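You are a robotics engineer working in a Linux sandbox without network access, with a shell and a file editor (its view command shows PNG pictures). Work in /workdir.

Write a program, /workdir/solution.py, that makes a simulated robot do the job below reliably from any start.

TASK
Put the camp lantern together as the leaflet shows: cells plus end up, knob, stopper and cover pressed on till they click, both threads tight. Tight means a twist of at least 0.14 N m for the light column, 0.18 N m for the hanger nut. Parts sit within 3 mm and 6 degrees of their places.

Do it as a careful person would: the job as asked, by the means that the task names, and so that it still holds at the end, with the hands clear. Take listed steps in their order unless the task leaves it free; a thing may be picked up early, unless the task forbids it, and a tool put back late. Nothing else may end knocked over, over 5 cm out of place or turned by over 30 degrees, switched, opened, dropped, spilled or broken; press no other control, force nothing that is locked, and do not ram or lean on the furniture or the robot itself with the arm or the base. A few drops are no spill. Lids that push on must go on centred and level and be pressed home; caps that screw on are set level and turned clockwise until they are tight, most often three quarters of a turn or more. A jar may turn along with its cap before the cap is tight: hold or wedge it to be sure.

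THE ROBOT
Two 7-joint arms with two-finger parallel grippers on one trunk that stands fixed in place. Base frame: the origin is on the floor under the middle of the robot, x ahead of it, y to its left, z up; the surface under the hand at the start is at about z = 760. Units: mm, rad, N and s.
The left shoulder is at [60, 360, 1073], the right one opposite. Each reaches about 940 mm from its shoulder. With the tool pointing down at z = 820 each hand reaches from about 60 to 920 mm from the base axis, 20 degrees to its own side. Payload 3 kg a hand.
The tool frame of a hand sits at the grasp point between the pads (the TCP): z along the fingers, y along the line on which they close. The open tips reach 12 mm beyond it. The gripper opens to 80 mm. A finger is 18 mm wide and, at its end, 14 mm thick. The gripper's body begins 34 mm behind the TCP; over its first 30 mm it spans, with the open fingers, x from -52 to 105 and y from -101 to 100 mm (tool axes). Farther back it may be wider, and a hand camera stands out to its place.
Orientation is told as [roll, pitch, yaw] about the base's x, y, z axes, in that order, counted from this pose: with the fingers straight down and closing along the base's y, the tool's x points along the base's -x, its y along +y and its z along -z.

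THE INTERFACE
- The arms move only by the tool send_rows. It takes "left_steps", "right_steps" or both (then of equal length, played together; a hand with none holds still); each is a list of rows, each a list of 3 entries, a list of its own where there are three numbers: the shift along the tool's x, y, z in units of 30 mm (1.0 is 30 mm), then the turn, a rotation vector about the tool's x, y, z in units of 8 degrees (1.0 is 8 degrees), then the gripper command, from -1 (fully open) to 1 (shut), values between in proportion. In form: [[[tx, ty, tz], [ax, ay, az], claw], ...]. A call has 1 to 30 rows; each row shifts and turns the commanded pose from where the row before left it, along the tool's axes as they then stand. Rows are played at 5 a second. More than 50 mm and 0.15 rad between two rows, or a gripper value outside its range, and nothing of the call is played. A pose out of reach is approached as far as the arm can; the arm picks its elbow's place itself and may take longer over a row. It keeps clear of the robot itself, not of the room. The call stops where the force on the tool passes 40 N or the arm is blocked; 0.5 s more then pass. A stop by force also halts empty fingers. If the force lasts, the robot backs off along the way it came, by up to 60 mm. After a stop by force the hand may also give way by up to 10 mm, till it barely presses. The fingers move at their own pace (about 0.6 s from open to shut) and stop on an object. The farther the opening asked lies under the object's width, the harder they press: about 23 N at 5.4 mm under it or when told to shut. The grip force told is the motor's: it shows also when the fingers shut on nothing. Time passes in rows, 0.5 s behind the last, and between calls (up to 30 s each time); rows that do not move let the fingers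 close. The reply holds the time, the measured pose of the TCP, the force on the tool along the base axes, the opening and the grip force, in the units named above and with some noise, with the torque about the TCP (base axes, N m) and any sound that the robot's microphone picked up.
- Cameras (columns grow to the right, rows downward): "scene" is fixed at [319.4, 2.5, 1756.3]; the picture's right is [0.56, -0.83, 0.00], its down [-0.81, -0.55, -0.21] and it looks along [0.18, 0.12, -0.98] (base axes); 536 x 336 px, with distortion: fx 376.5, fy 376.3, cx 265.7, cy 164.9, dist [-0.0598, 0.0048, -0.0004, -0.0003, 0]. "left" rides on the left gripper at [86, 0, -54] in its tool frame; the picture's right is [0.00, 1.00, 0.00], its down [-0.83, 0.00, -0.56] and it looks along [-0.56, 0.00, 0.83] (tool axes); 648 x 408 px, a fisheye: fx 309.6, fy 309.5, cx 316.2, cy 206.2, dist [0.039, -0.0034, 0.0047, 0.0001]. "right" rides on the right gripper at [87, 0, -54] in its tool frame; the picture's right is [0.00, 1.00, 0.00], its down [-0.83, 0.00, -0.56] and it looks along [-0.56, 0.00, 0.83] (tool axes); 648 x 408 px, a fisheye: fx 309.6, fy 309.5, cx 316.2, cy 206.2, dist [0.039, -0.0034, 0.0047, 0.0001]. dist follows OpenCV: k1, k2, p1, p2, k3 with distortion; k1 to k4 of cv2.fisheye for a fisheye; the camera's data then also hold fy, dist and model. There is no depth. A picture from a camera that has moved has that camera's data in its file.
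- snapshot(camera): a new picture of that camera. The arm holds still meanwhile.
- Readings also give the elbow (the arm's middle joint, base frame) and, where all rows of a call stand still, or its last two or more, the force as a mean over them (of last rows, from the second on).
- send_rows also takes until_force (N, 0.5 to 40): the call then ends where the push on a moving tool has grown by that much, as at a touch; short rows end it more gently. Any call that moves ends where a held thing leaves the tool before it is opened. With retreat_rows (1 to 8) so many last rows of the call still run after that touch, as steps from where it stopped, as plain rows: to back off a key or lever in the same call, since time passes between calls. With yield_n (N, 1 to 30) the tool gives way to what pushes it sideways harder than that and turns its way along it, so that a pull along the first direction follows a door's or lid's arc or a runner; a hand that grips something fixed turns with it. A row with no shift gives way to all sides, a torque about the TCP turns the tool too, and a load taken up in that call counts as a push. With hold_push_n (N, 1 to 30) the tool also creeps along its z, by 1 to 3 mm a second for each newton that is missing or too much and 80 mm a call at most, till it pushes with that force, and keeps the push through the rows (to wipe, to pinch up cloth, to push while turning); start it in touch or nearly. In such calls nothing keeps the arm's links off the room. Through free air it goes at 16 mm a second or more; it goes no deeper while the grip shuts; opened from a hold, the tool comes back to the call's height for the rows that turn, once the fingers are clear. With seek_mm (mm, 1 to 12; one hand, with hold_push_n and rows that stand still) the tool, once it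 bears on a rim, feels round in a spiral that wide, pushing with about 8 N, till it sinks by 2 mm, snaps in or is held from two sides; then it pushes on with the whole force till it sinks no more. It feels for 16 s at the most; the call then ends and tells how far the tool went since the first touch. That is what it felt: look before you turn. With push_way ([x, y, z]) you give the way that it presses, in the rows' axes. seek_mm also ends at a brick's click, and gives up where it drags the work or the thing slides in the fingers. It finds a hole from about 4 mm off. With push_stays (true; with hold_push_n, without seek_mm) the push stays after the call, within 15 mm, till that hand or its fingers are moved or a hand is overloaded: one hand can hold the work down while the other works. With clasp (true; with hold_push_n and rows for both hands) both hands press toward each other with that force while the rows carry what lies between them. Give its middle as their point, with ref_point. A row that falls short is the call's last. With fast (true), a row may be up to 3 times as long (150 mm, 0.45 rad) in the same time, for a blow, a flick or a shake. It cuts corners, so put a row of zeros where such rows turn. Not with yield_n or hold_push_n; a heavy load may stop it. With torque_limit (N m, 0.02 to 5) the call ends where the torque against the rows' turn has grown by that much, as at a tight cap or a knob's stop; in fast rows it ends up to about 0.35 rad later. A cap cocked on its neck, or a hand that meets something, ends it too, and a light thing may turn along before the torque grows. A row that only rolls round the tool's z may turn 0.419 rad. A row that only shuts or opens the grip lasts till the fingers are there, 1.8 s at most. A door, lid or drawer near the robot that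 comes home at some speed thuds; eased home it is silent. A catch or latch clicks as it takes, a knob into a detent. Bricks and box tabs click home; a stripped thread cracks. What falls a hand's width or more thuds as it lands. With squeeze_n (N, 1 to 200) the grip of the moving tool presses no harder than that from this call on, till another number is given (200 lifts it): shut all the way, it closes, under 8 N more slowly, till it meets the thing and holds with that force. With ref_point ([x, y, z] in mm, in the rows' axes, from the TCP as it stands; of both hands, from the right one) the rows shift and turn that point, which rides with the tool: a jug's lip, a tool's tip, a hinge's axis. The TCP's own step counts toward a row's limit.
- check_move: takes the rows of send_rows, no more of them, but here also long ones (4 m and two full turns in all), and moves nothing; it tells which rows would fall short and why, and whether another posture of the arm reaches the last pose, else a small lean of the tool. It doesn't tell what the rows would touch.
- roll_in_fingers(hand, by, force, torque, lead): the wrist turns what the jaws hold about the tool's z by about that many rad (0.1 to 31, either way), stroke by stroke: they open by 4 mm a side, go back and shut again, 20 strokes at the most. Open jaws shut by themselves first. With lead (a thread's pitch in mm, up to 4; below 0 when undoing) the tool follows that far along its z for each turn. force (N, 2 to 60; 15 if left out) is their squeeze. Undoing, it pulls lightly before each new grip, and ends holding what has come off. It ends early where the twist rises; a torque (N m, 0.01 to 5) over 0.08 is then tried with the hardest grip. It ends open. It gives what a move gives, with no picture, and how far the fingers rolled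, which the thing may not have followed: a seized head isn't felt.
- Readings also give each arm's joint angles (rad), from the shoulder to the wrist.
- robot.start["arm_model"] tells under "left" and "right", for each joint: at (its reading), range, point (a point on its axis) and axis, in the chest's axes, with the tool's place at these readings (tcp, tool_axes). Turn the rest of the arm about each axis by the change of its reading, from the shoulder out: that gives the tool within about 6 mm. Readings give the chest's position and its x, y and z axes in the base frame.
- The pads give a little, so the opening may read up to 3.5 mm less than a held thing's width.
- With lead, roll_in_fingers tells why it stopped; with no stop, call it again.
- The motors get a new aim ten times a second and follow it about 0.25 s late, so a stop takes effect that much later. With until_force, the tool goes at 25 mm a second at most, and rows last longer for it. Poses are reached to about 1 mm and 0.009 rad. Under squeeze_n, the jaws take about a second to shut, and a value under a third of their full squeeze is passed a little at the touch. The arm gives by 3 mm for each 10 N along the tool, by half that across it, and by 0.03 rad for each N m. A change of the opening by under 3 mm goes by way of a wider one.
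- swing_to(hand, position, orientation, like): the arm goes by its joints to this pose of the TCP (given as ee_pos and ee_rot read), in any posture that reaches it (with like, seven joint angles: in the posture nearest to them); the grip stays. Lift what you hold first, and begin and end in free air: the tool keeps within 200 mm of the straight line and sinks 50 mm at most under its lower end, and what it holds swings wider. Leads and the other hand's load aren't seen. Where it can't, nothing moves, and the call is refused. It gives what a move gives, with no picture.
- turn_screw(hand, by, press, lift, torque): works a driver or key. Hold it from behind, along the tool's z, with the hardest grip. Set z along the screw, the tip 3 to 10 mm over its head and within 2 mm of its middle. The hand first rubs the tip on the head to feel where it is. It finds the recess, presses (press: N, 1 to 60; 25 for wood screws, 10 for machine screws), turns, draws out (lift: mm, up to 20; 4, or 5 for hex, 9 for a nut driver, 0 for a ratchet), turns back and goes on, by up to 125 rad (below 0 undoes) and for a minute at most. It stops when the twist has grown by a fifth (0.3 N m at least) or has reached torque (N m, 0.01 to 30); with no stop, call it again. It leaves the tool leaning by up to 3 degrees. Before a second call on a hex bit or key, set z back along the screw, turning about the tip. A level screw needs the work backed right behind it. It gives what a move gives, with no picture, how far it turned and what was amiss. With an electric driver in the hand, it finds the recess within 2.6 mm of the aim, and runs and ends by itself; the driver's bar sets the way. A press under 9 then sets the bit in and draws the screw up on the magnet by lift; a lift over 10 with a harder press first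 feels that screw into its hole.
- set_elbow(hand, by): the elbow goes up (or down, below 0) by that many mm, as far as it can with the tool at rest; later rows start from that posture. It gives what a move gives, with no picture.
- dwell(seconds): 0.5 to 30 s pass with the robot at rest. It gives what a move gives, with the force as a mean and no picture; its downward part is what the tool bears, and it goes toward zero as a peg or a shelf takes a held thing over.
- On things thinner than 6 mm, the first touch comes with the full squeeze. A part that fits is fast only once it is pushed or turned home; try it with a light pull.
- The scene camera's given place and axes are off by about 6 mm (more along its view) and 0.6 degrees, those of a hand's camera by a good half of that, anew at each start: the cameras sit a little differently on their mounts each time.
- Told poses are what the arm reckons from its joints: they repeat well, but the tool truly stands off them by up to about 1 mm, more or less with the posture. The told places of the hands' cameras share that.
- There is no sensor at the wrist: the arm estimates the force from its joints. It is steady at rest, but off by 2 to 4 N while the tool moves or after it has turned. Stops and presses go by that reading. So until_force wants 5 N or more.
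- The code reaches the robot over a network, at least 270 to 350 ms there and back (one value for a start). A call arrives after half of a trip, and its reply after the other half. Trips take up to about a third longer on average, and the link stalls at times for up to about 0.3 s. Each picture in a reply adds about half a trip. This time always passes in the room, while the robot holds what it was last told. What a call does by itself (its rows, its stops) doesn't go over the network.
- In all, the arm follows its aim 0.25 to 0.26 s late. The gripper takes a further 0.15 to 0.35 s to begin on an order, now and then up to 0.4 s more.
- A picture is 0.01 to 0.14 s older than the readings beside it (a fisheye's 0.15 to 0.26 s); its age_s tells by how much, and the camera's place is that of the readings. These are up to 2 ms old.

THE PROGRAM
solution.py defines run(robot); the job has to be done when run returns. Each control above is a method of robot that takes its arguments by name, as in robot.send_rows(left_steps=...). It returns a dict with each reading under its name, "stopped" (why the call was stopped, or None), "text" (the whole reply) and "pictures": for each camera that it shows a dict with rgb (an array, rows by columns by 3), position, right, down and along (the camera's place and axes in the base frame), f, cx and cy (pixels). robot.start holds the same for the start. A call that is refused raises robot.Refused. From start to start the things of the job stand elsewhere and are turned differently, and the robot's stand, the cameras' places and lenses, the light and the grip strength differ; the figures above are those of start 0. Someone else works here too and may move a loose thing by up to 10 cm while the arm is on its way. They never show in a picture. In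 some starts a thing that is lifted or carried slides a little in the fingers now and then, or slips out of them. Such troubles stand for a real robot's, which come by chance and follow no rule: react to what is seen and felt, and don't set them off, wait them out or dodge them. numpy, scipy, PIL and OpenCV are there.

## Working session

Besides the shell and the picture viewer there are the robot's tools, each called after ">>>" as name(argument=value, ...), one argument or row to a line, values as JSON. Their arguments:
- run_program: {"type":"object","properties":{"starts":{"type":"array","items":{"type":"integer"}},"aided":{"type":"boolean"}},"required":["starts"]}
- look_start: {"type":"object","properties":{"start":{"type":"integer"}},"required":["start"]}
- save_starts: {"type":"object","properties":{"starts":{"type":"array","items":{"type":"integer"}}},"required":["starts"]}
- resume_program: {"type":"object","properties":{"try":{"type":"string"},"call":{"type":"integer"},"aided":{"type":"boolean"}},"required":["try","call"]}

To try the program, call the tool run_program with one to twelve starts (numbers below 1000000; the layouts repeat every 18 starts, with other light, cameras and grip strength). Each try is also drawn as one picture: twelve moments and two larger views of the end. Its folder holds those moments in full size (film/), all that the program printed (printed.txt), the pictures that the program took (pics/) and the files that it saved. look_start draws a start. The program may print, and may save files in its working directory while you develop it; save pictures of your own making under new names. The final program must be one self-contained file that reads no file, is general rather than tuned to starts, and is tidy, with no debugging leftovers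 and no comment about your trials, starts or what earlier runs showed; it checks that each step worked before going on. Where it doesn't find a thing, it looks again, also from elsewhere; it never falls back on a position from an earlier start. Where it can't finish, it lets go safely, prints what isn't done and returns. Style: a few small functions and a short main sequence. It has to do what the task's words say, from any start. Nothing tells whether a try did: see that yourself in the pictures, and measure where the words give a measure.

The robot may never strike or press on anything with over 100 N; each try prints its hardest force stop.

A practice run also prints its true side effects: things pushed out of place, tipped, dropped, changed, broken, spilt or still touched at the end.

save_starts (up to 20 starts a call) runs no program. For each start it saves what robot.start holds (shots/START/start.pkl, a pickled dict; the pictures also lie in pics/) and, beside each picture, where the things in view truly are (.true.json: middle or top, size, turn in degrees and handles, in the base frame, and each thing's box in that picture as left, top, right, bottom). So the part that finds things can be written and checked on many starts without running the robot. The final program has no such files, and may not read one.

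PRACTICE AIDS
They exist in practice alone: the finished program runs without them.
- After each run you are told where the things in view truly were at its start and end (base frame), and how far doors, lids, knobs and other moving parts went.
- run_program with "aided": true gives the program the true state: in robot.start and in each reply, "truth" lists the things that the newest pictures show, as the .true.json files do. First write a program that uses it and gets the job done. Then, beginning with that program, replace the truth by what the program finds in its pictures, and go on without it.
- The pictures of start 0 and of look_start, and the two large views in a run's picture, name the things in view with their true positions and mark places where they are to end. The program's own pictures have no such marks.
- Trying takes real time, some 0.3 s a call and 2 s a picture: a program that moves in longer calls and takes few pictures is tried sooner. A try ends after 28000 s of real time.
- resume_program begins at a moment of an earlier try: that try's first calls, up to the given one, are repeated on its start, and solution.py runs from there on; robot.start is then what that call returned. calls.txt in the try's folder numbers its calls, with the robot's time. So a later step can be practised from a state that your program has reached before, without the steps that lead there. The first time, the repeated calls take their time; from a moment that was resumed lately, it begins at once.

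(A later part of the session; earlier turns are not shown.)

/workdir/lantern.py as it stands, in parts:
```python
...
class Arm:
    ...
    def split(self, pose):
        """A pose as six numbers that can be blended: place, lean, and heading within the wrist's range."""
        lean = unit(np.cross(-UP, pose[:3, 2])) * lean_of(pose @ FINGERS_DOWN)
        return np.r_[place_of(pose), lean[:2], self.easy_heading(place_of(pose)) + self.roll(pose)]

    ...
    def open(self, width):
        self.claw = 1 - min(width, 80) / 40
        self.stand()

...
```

View /workdir/runs/059_start136/film.png

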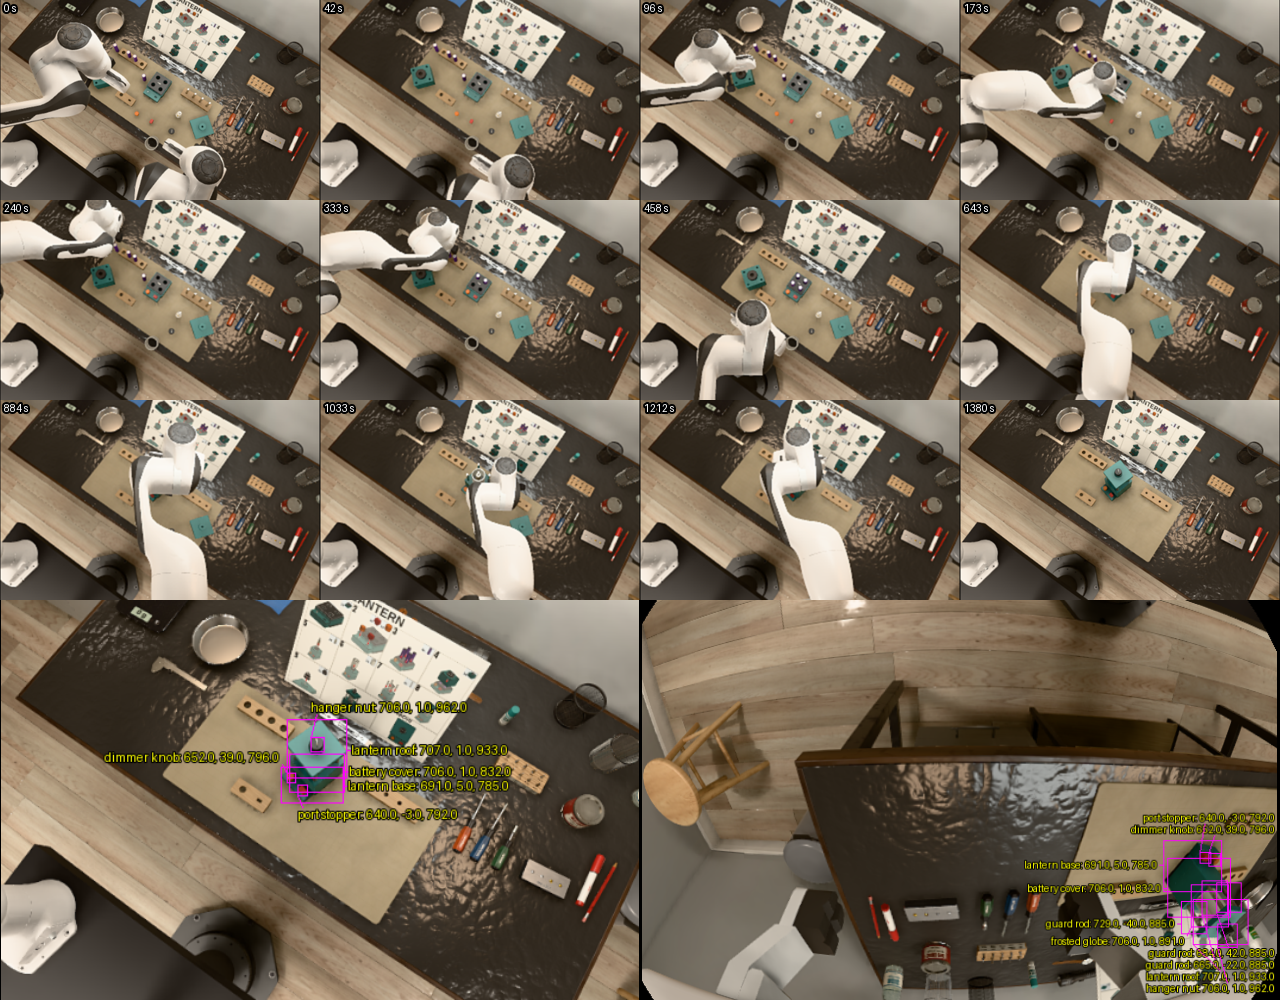

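View /workdir/runs/059_start128/film.png

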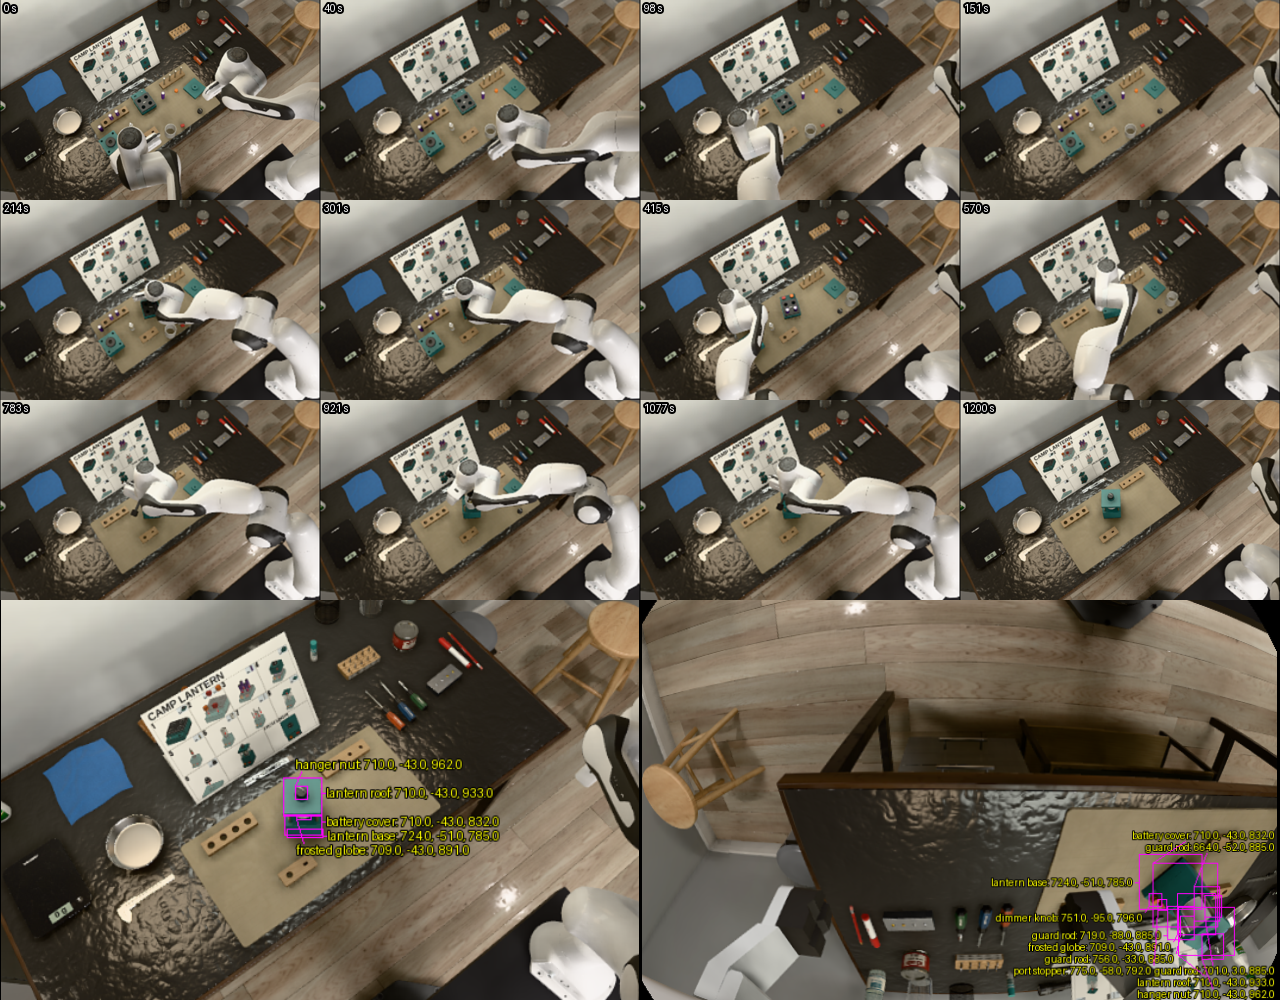

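```bash
cd /workdir; cat > /tmp/m.py <<'E'
import glob
from PIL import Image, ImageDraw
def sheet(s, n, out):
    fs=[f for f in sorted(glob.glob(f'runs/059_start{s}/pics/*.png')) if 'scene' not in f][-n:]
    W,H=486,306
    im=Image.new('RGB',(W*4,H*((n+3)//4)))
    for i,f in enumerate(fs):
        t=Image.open(f).convert('RGB').resize((W,H)); ImageDraw.Draw(t).text((4,4),f.split('/')[-1],fill=(255,255,0))
        im.paste(t,((i%4)*W,(i//4)*H))
    im.save(out)
sheet(136,20,'/tmp/end136.png'); sheet(130,12,'/tmp/end130.png')
E
python3 /tmp/m.py
```

```text
(no output)
```

View /tmp/end136.png

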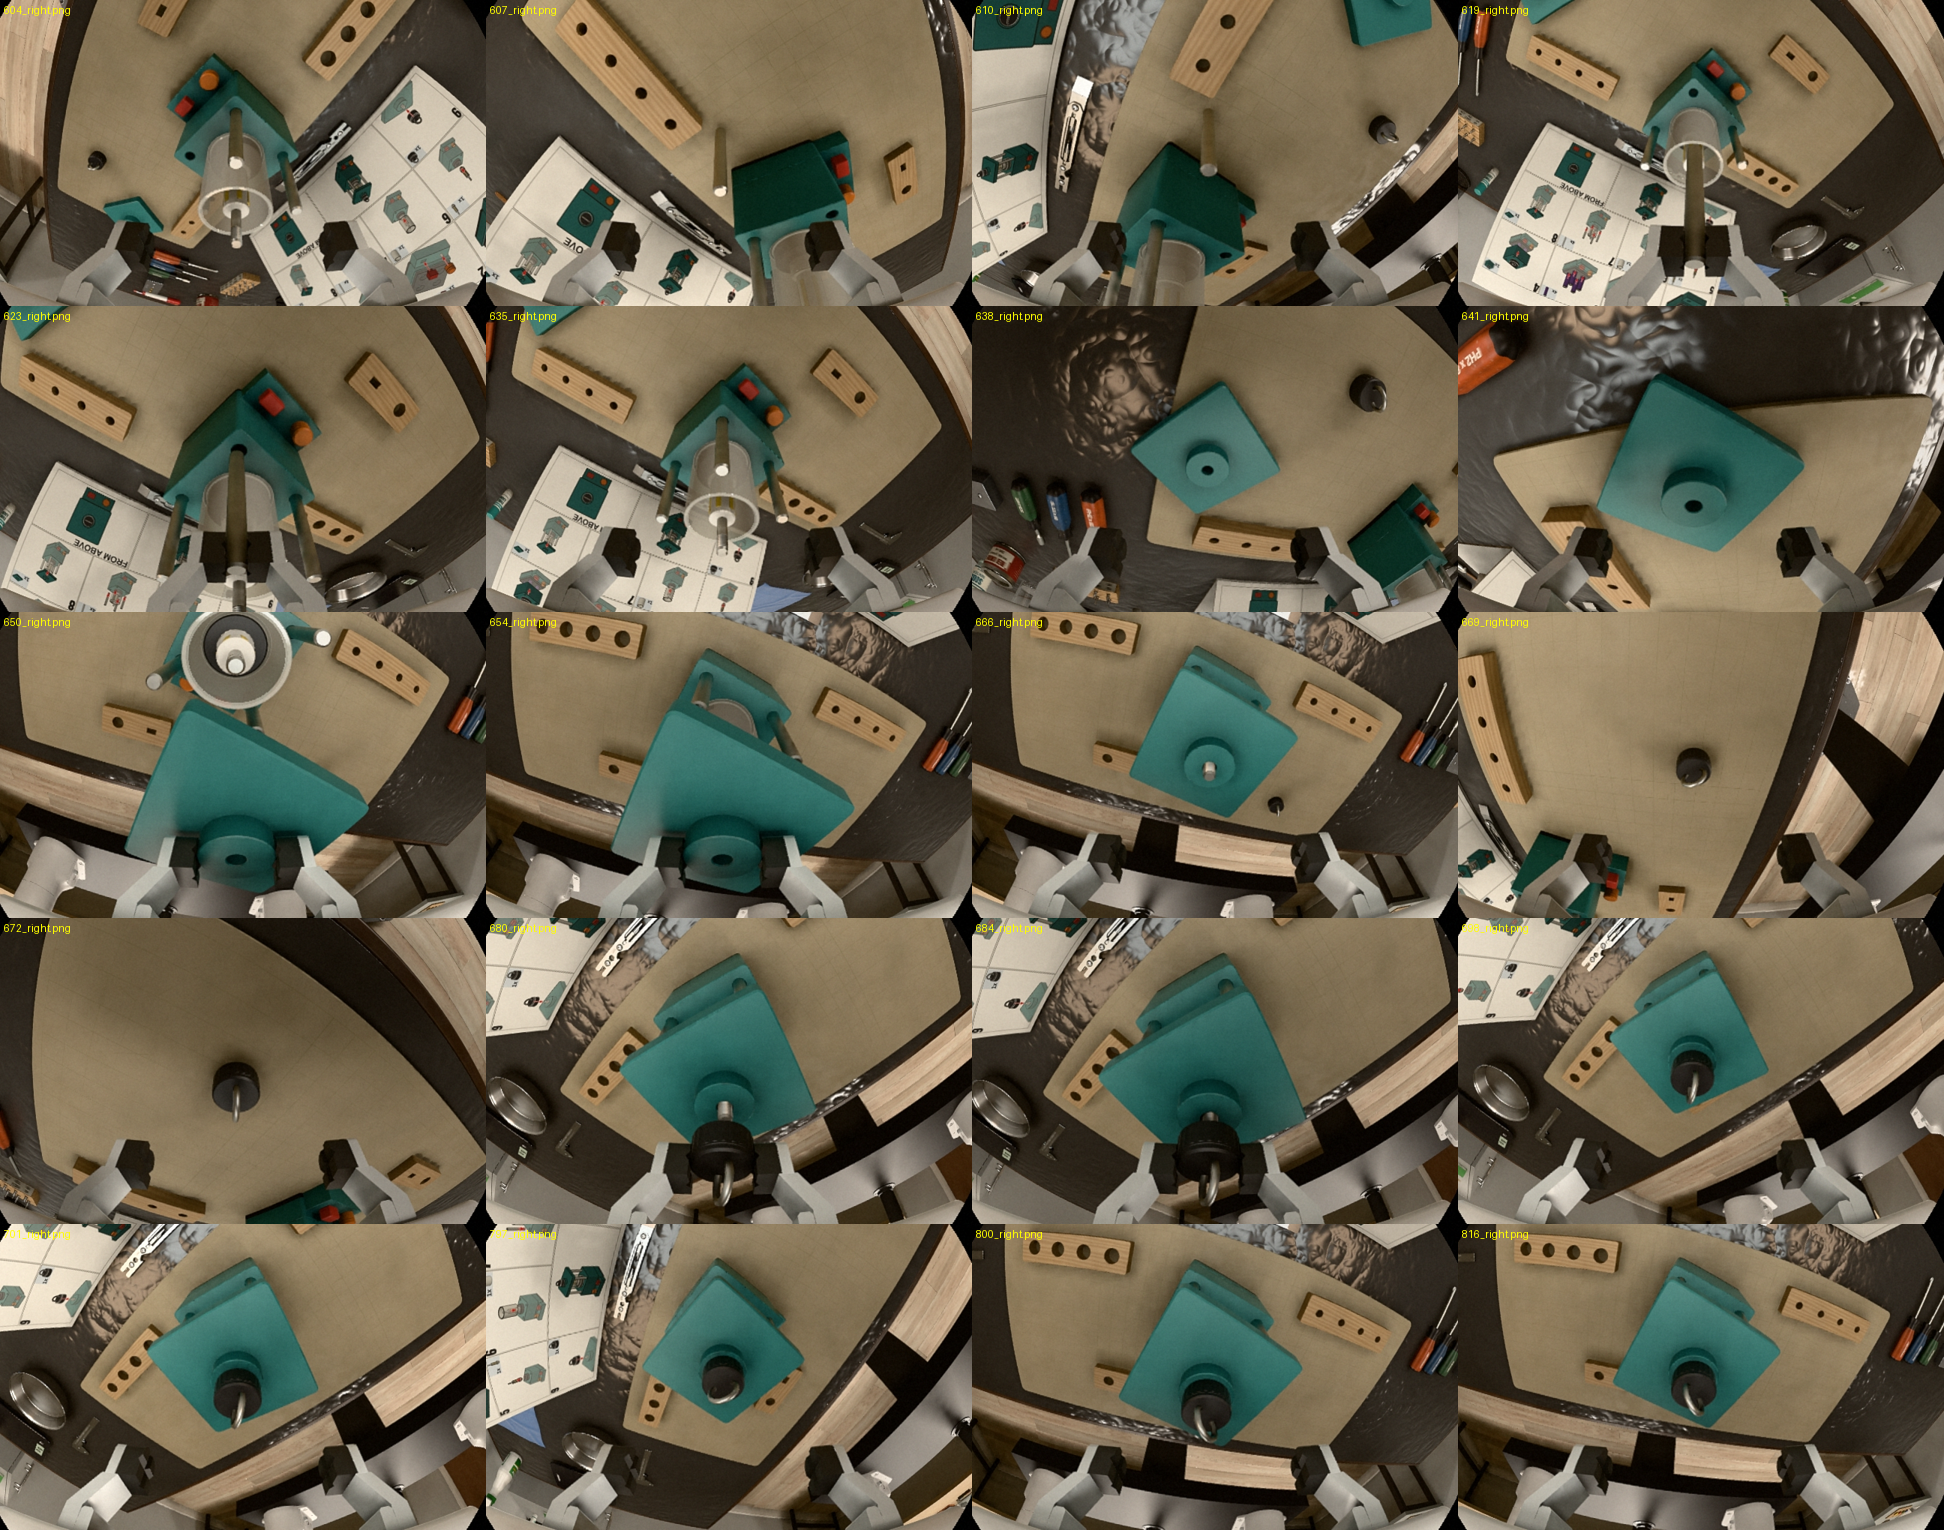

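View /tmp/end130.png

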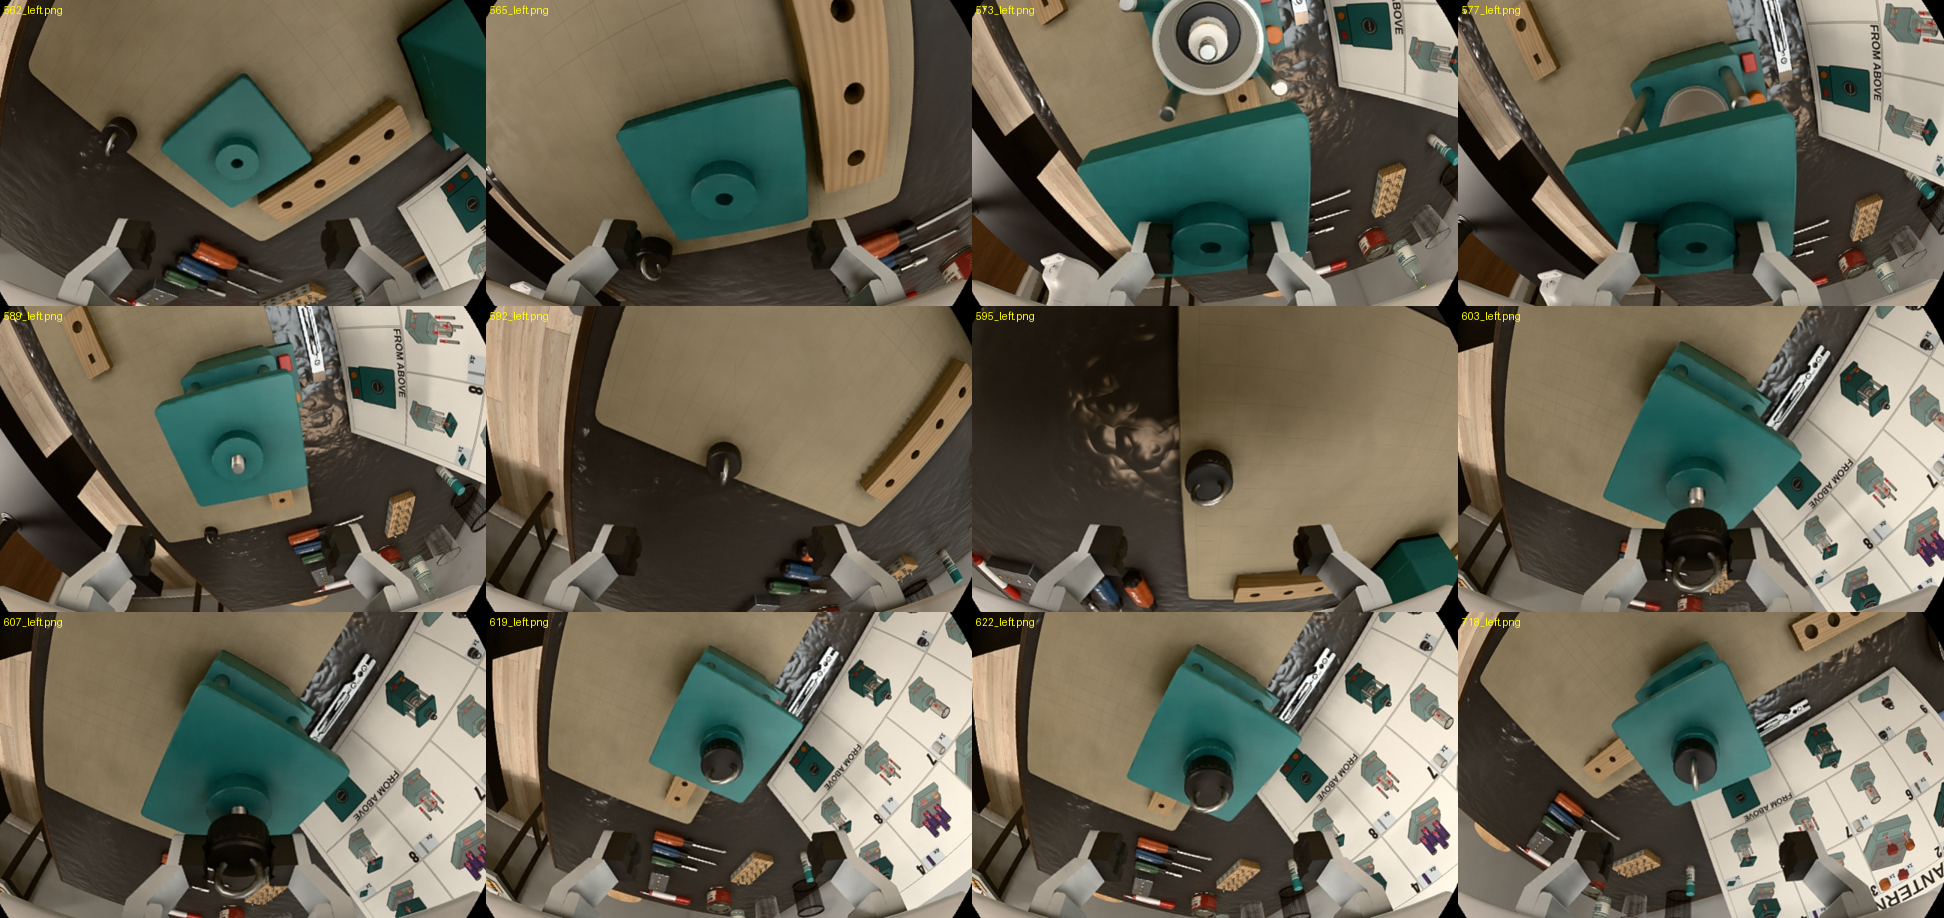

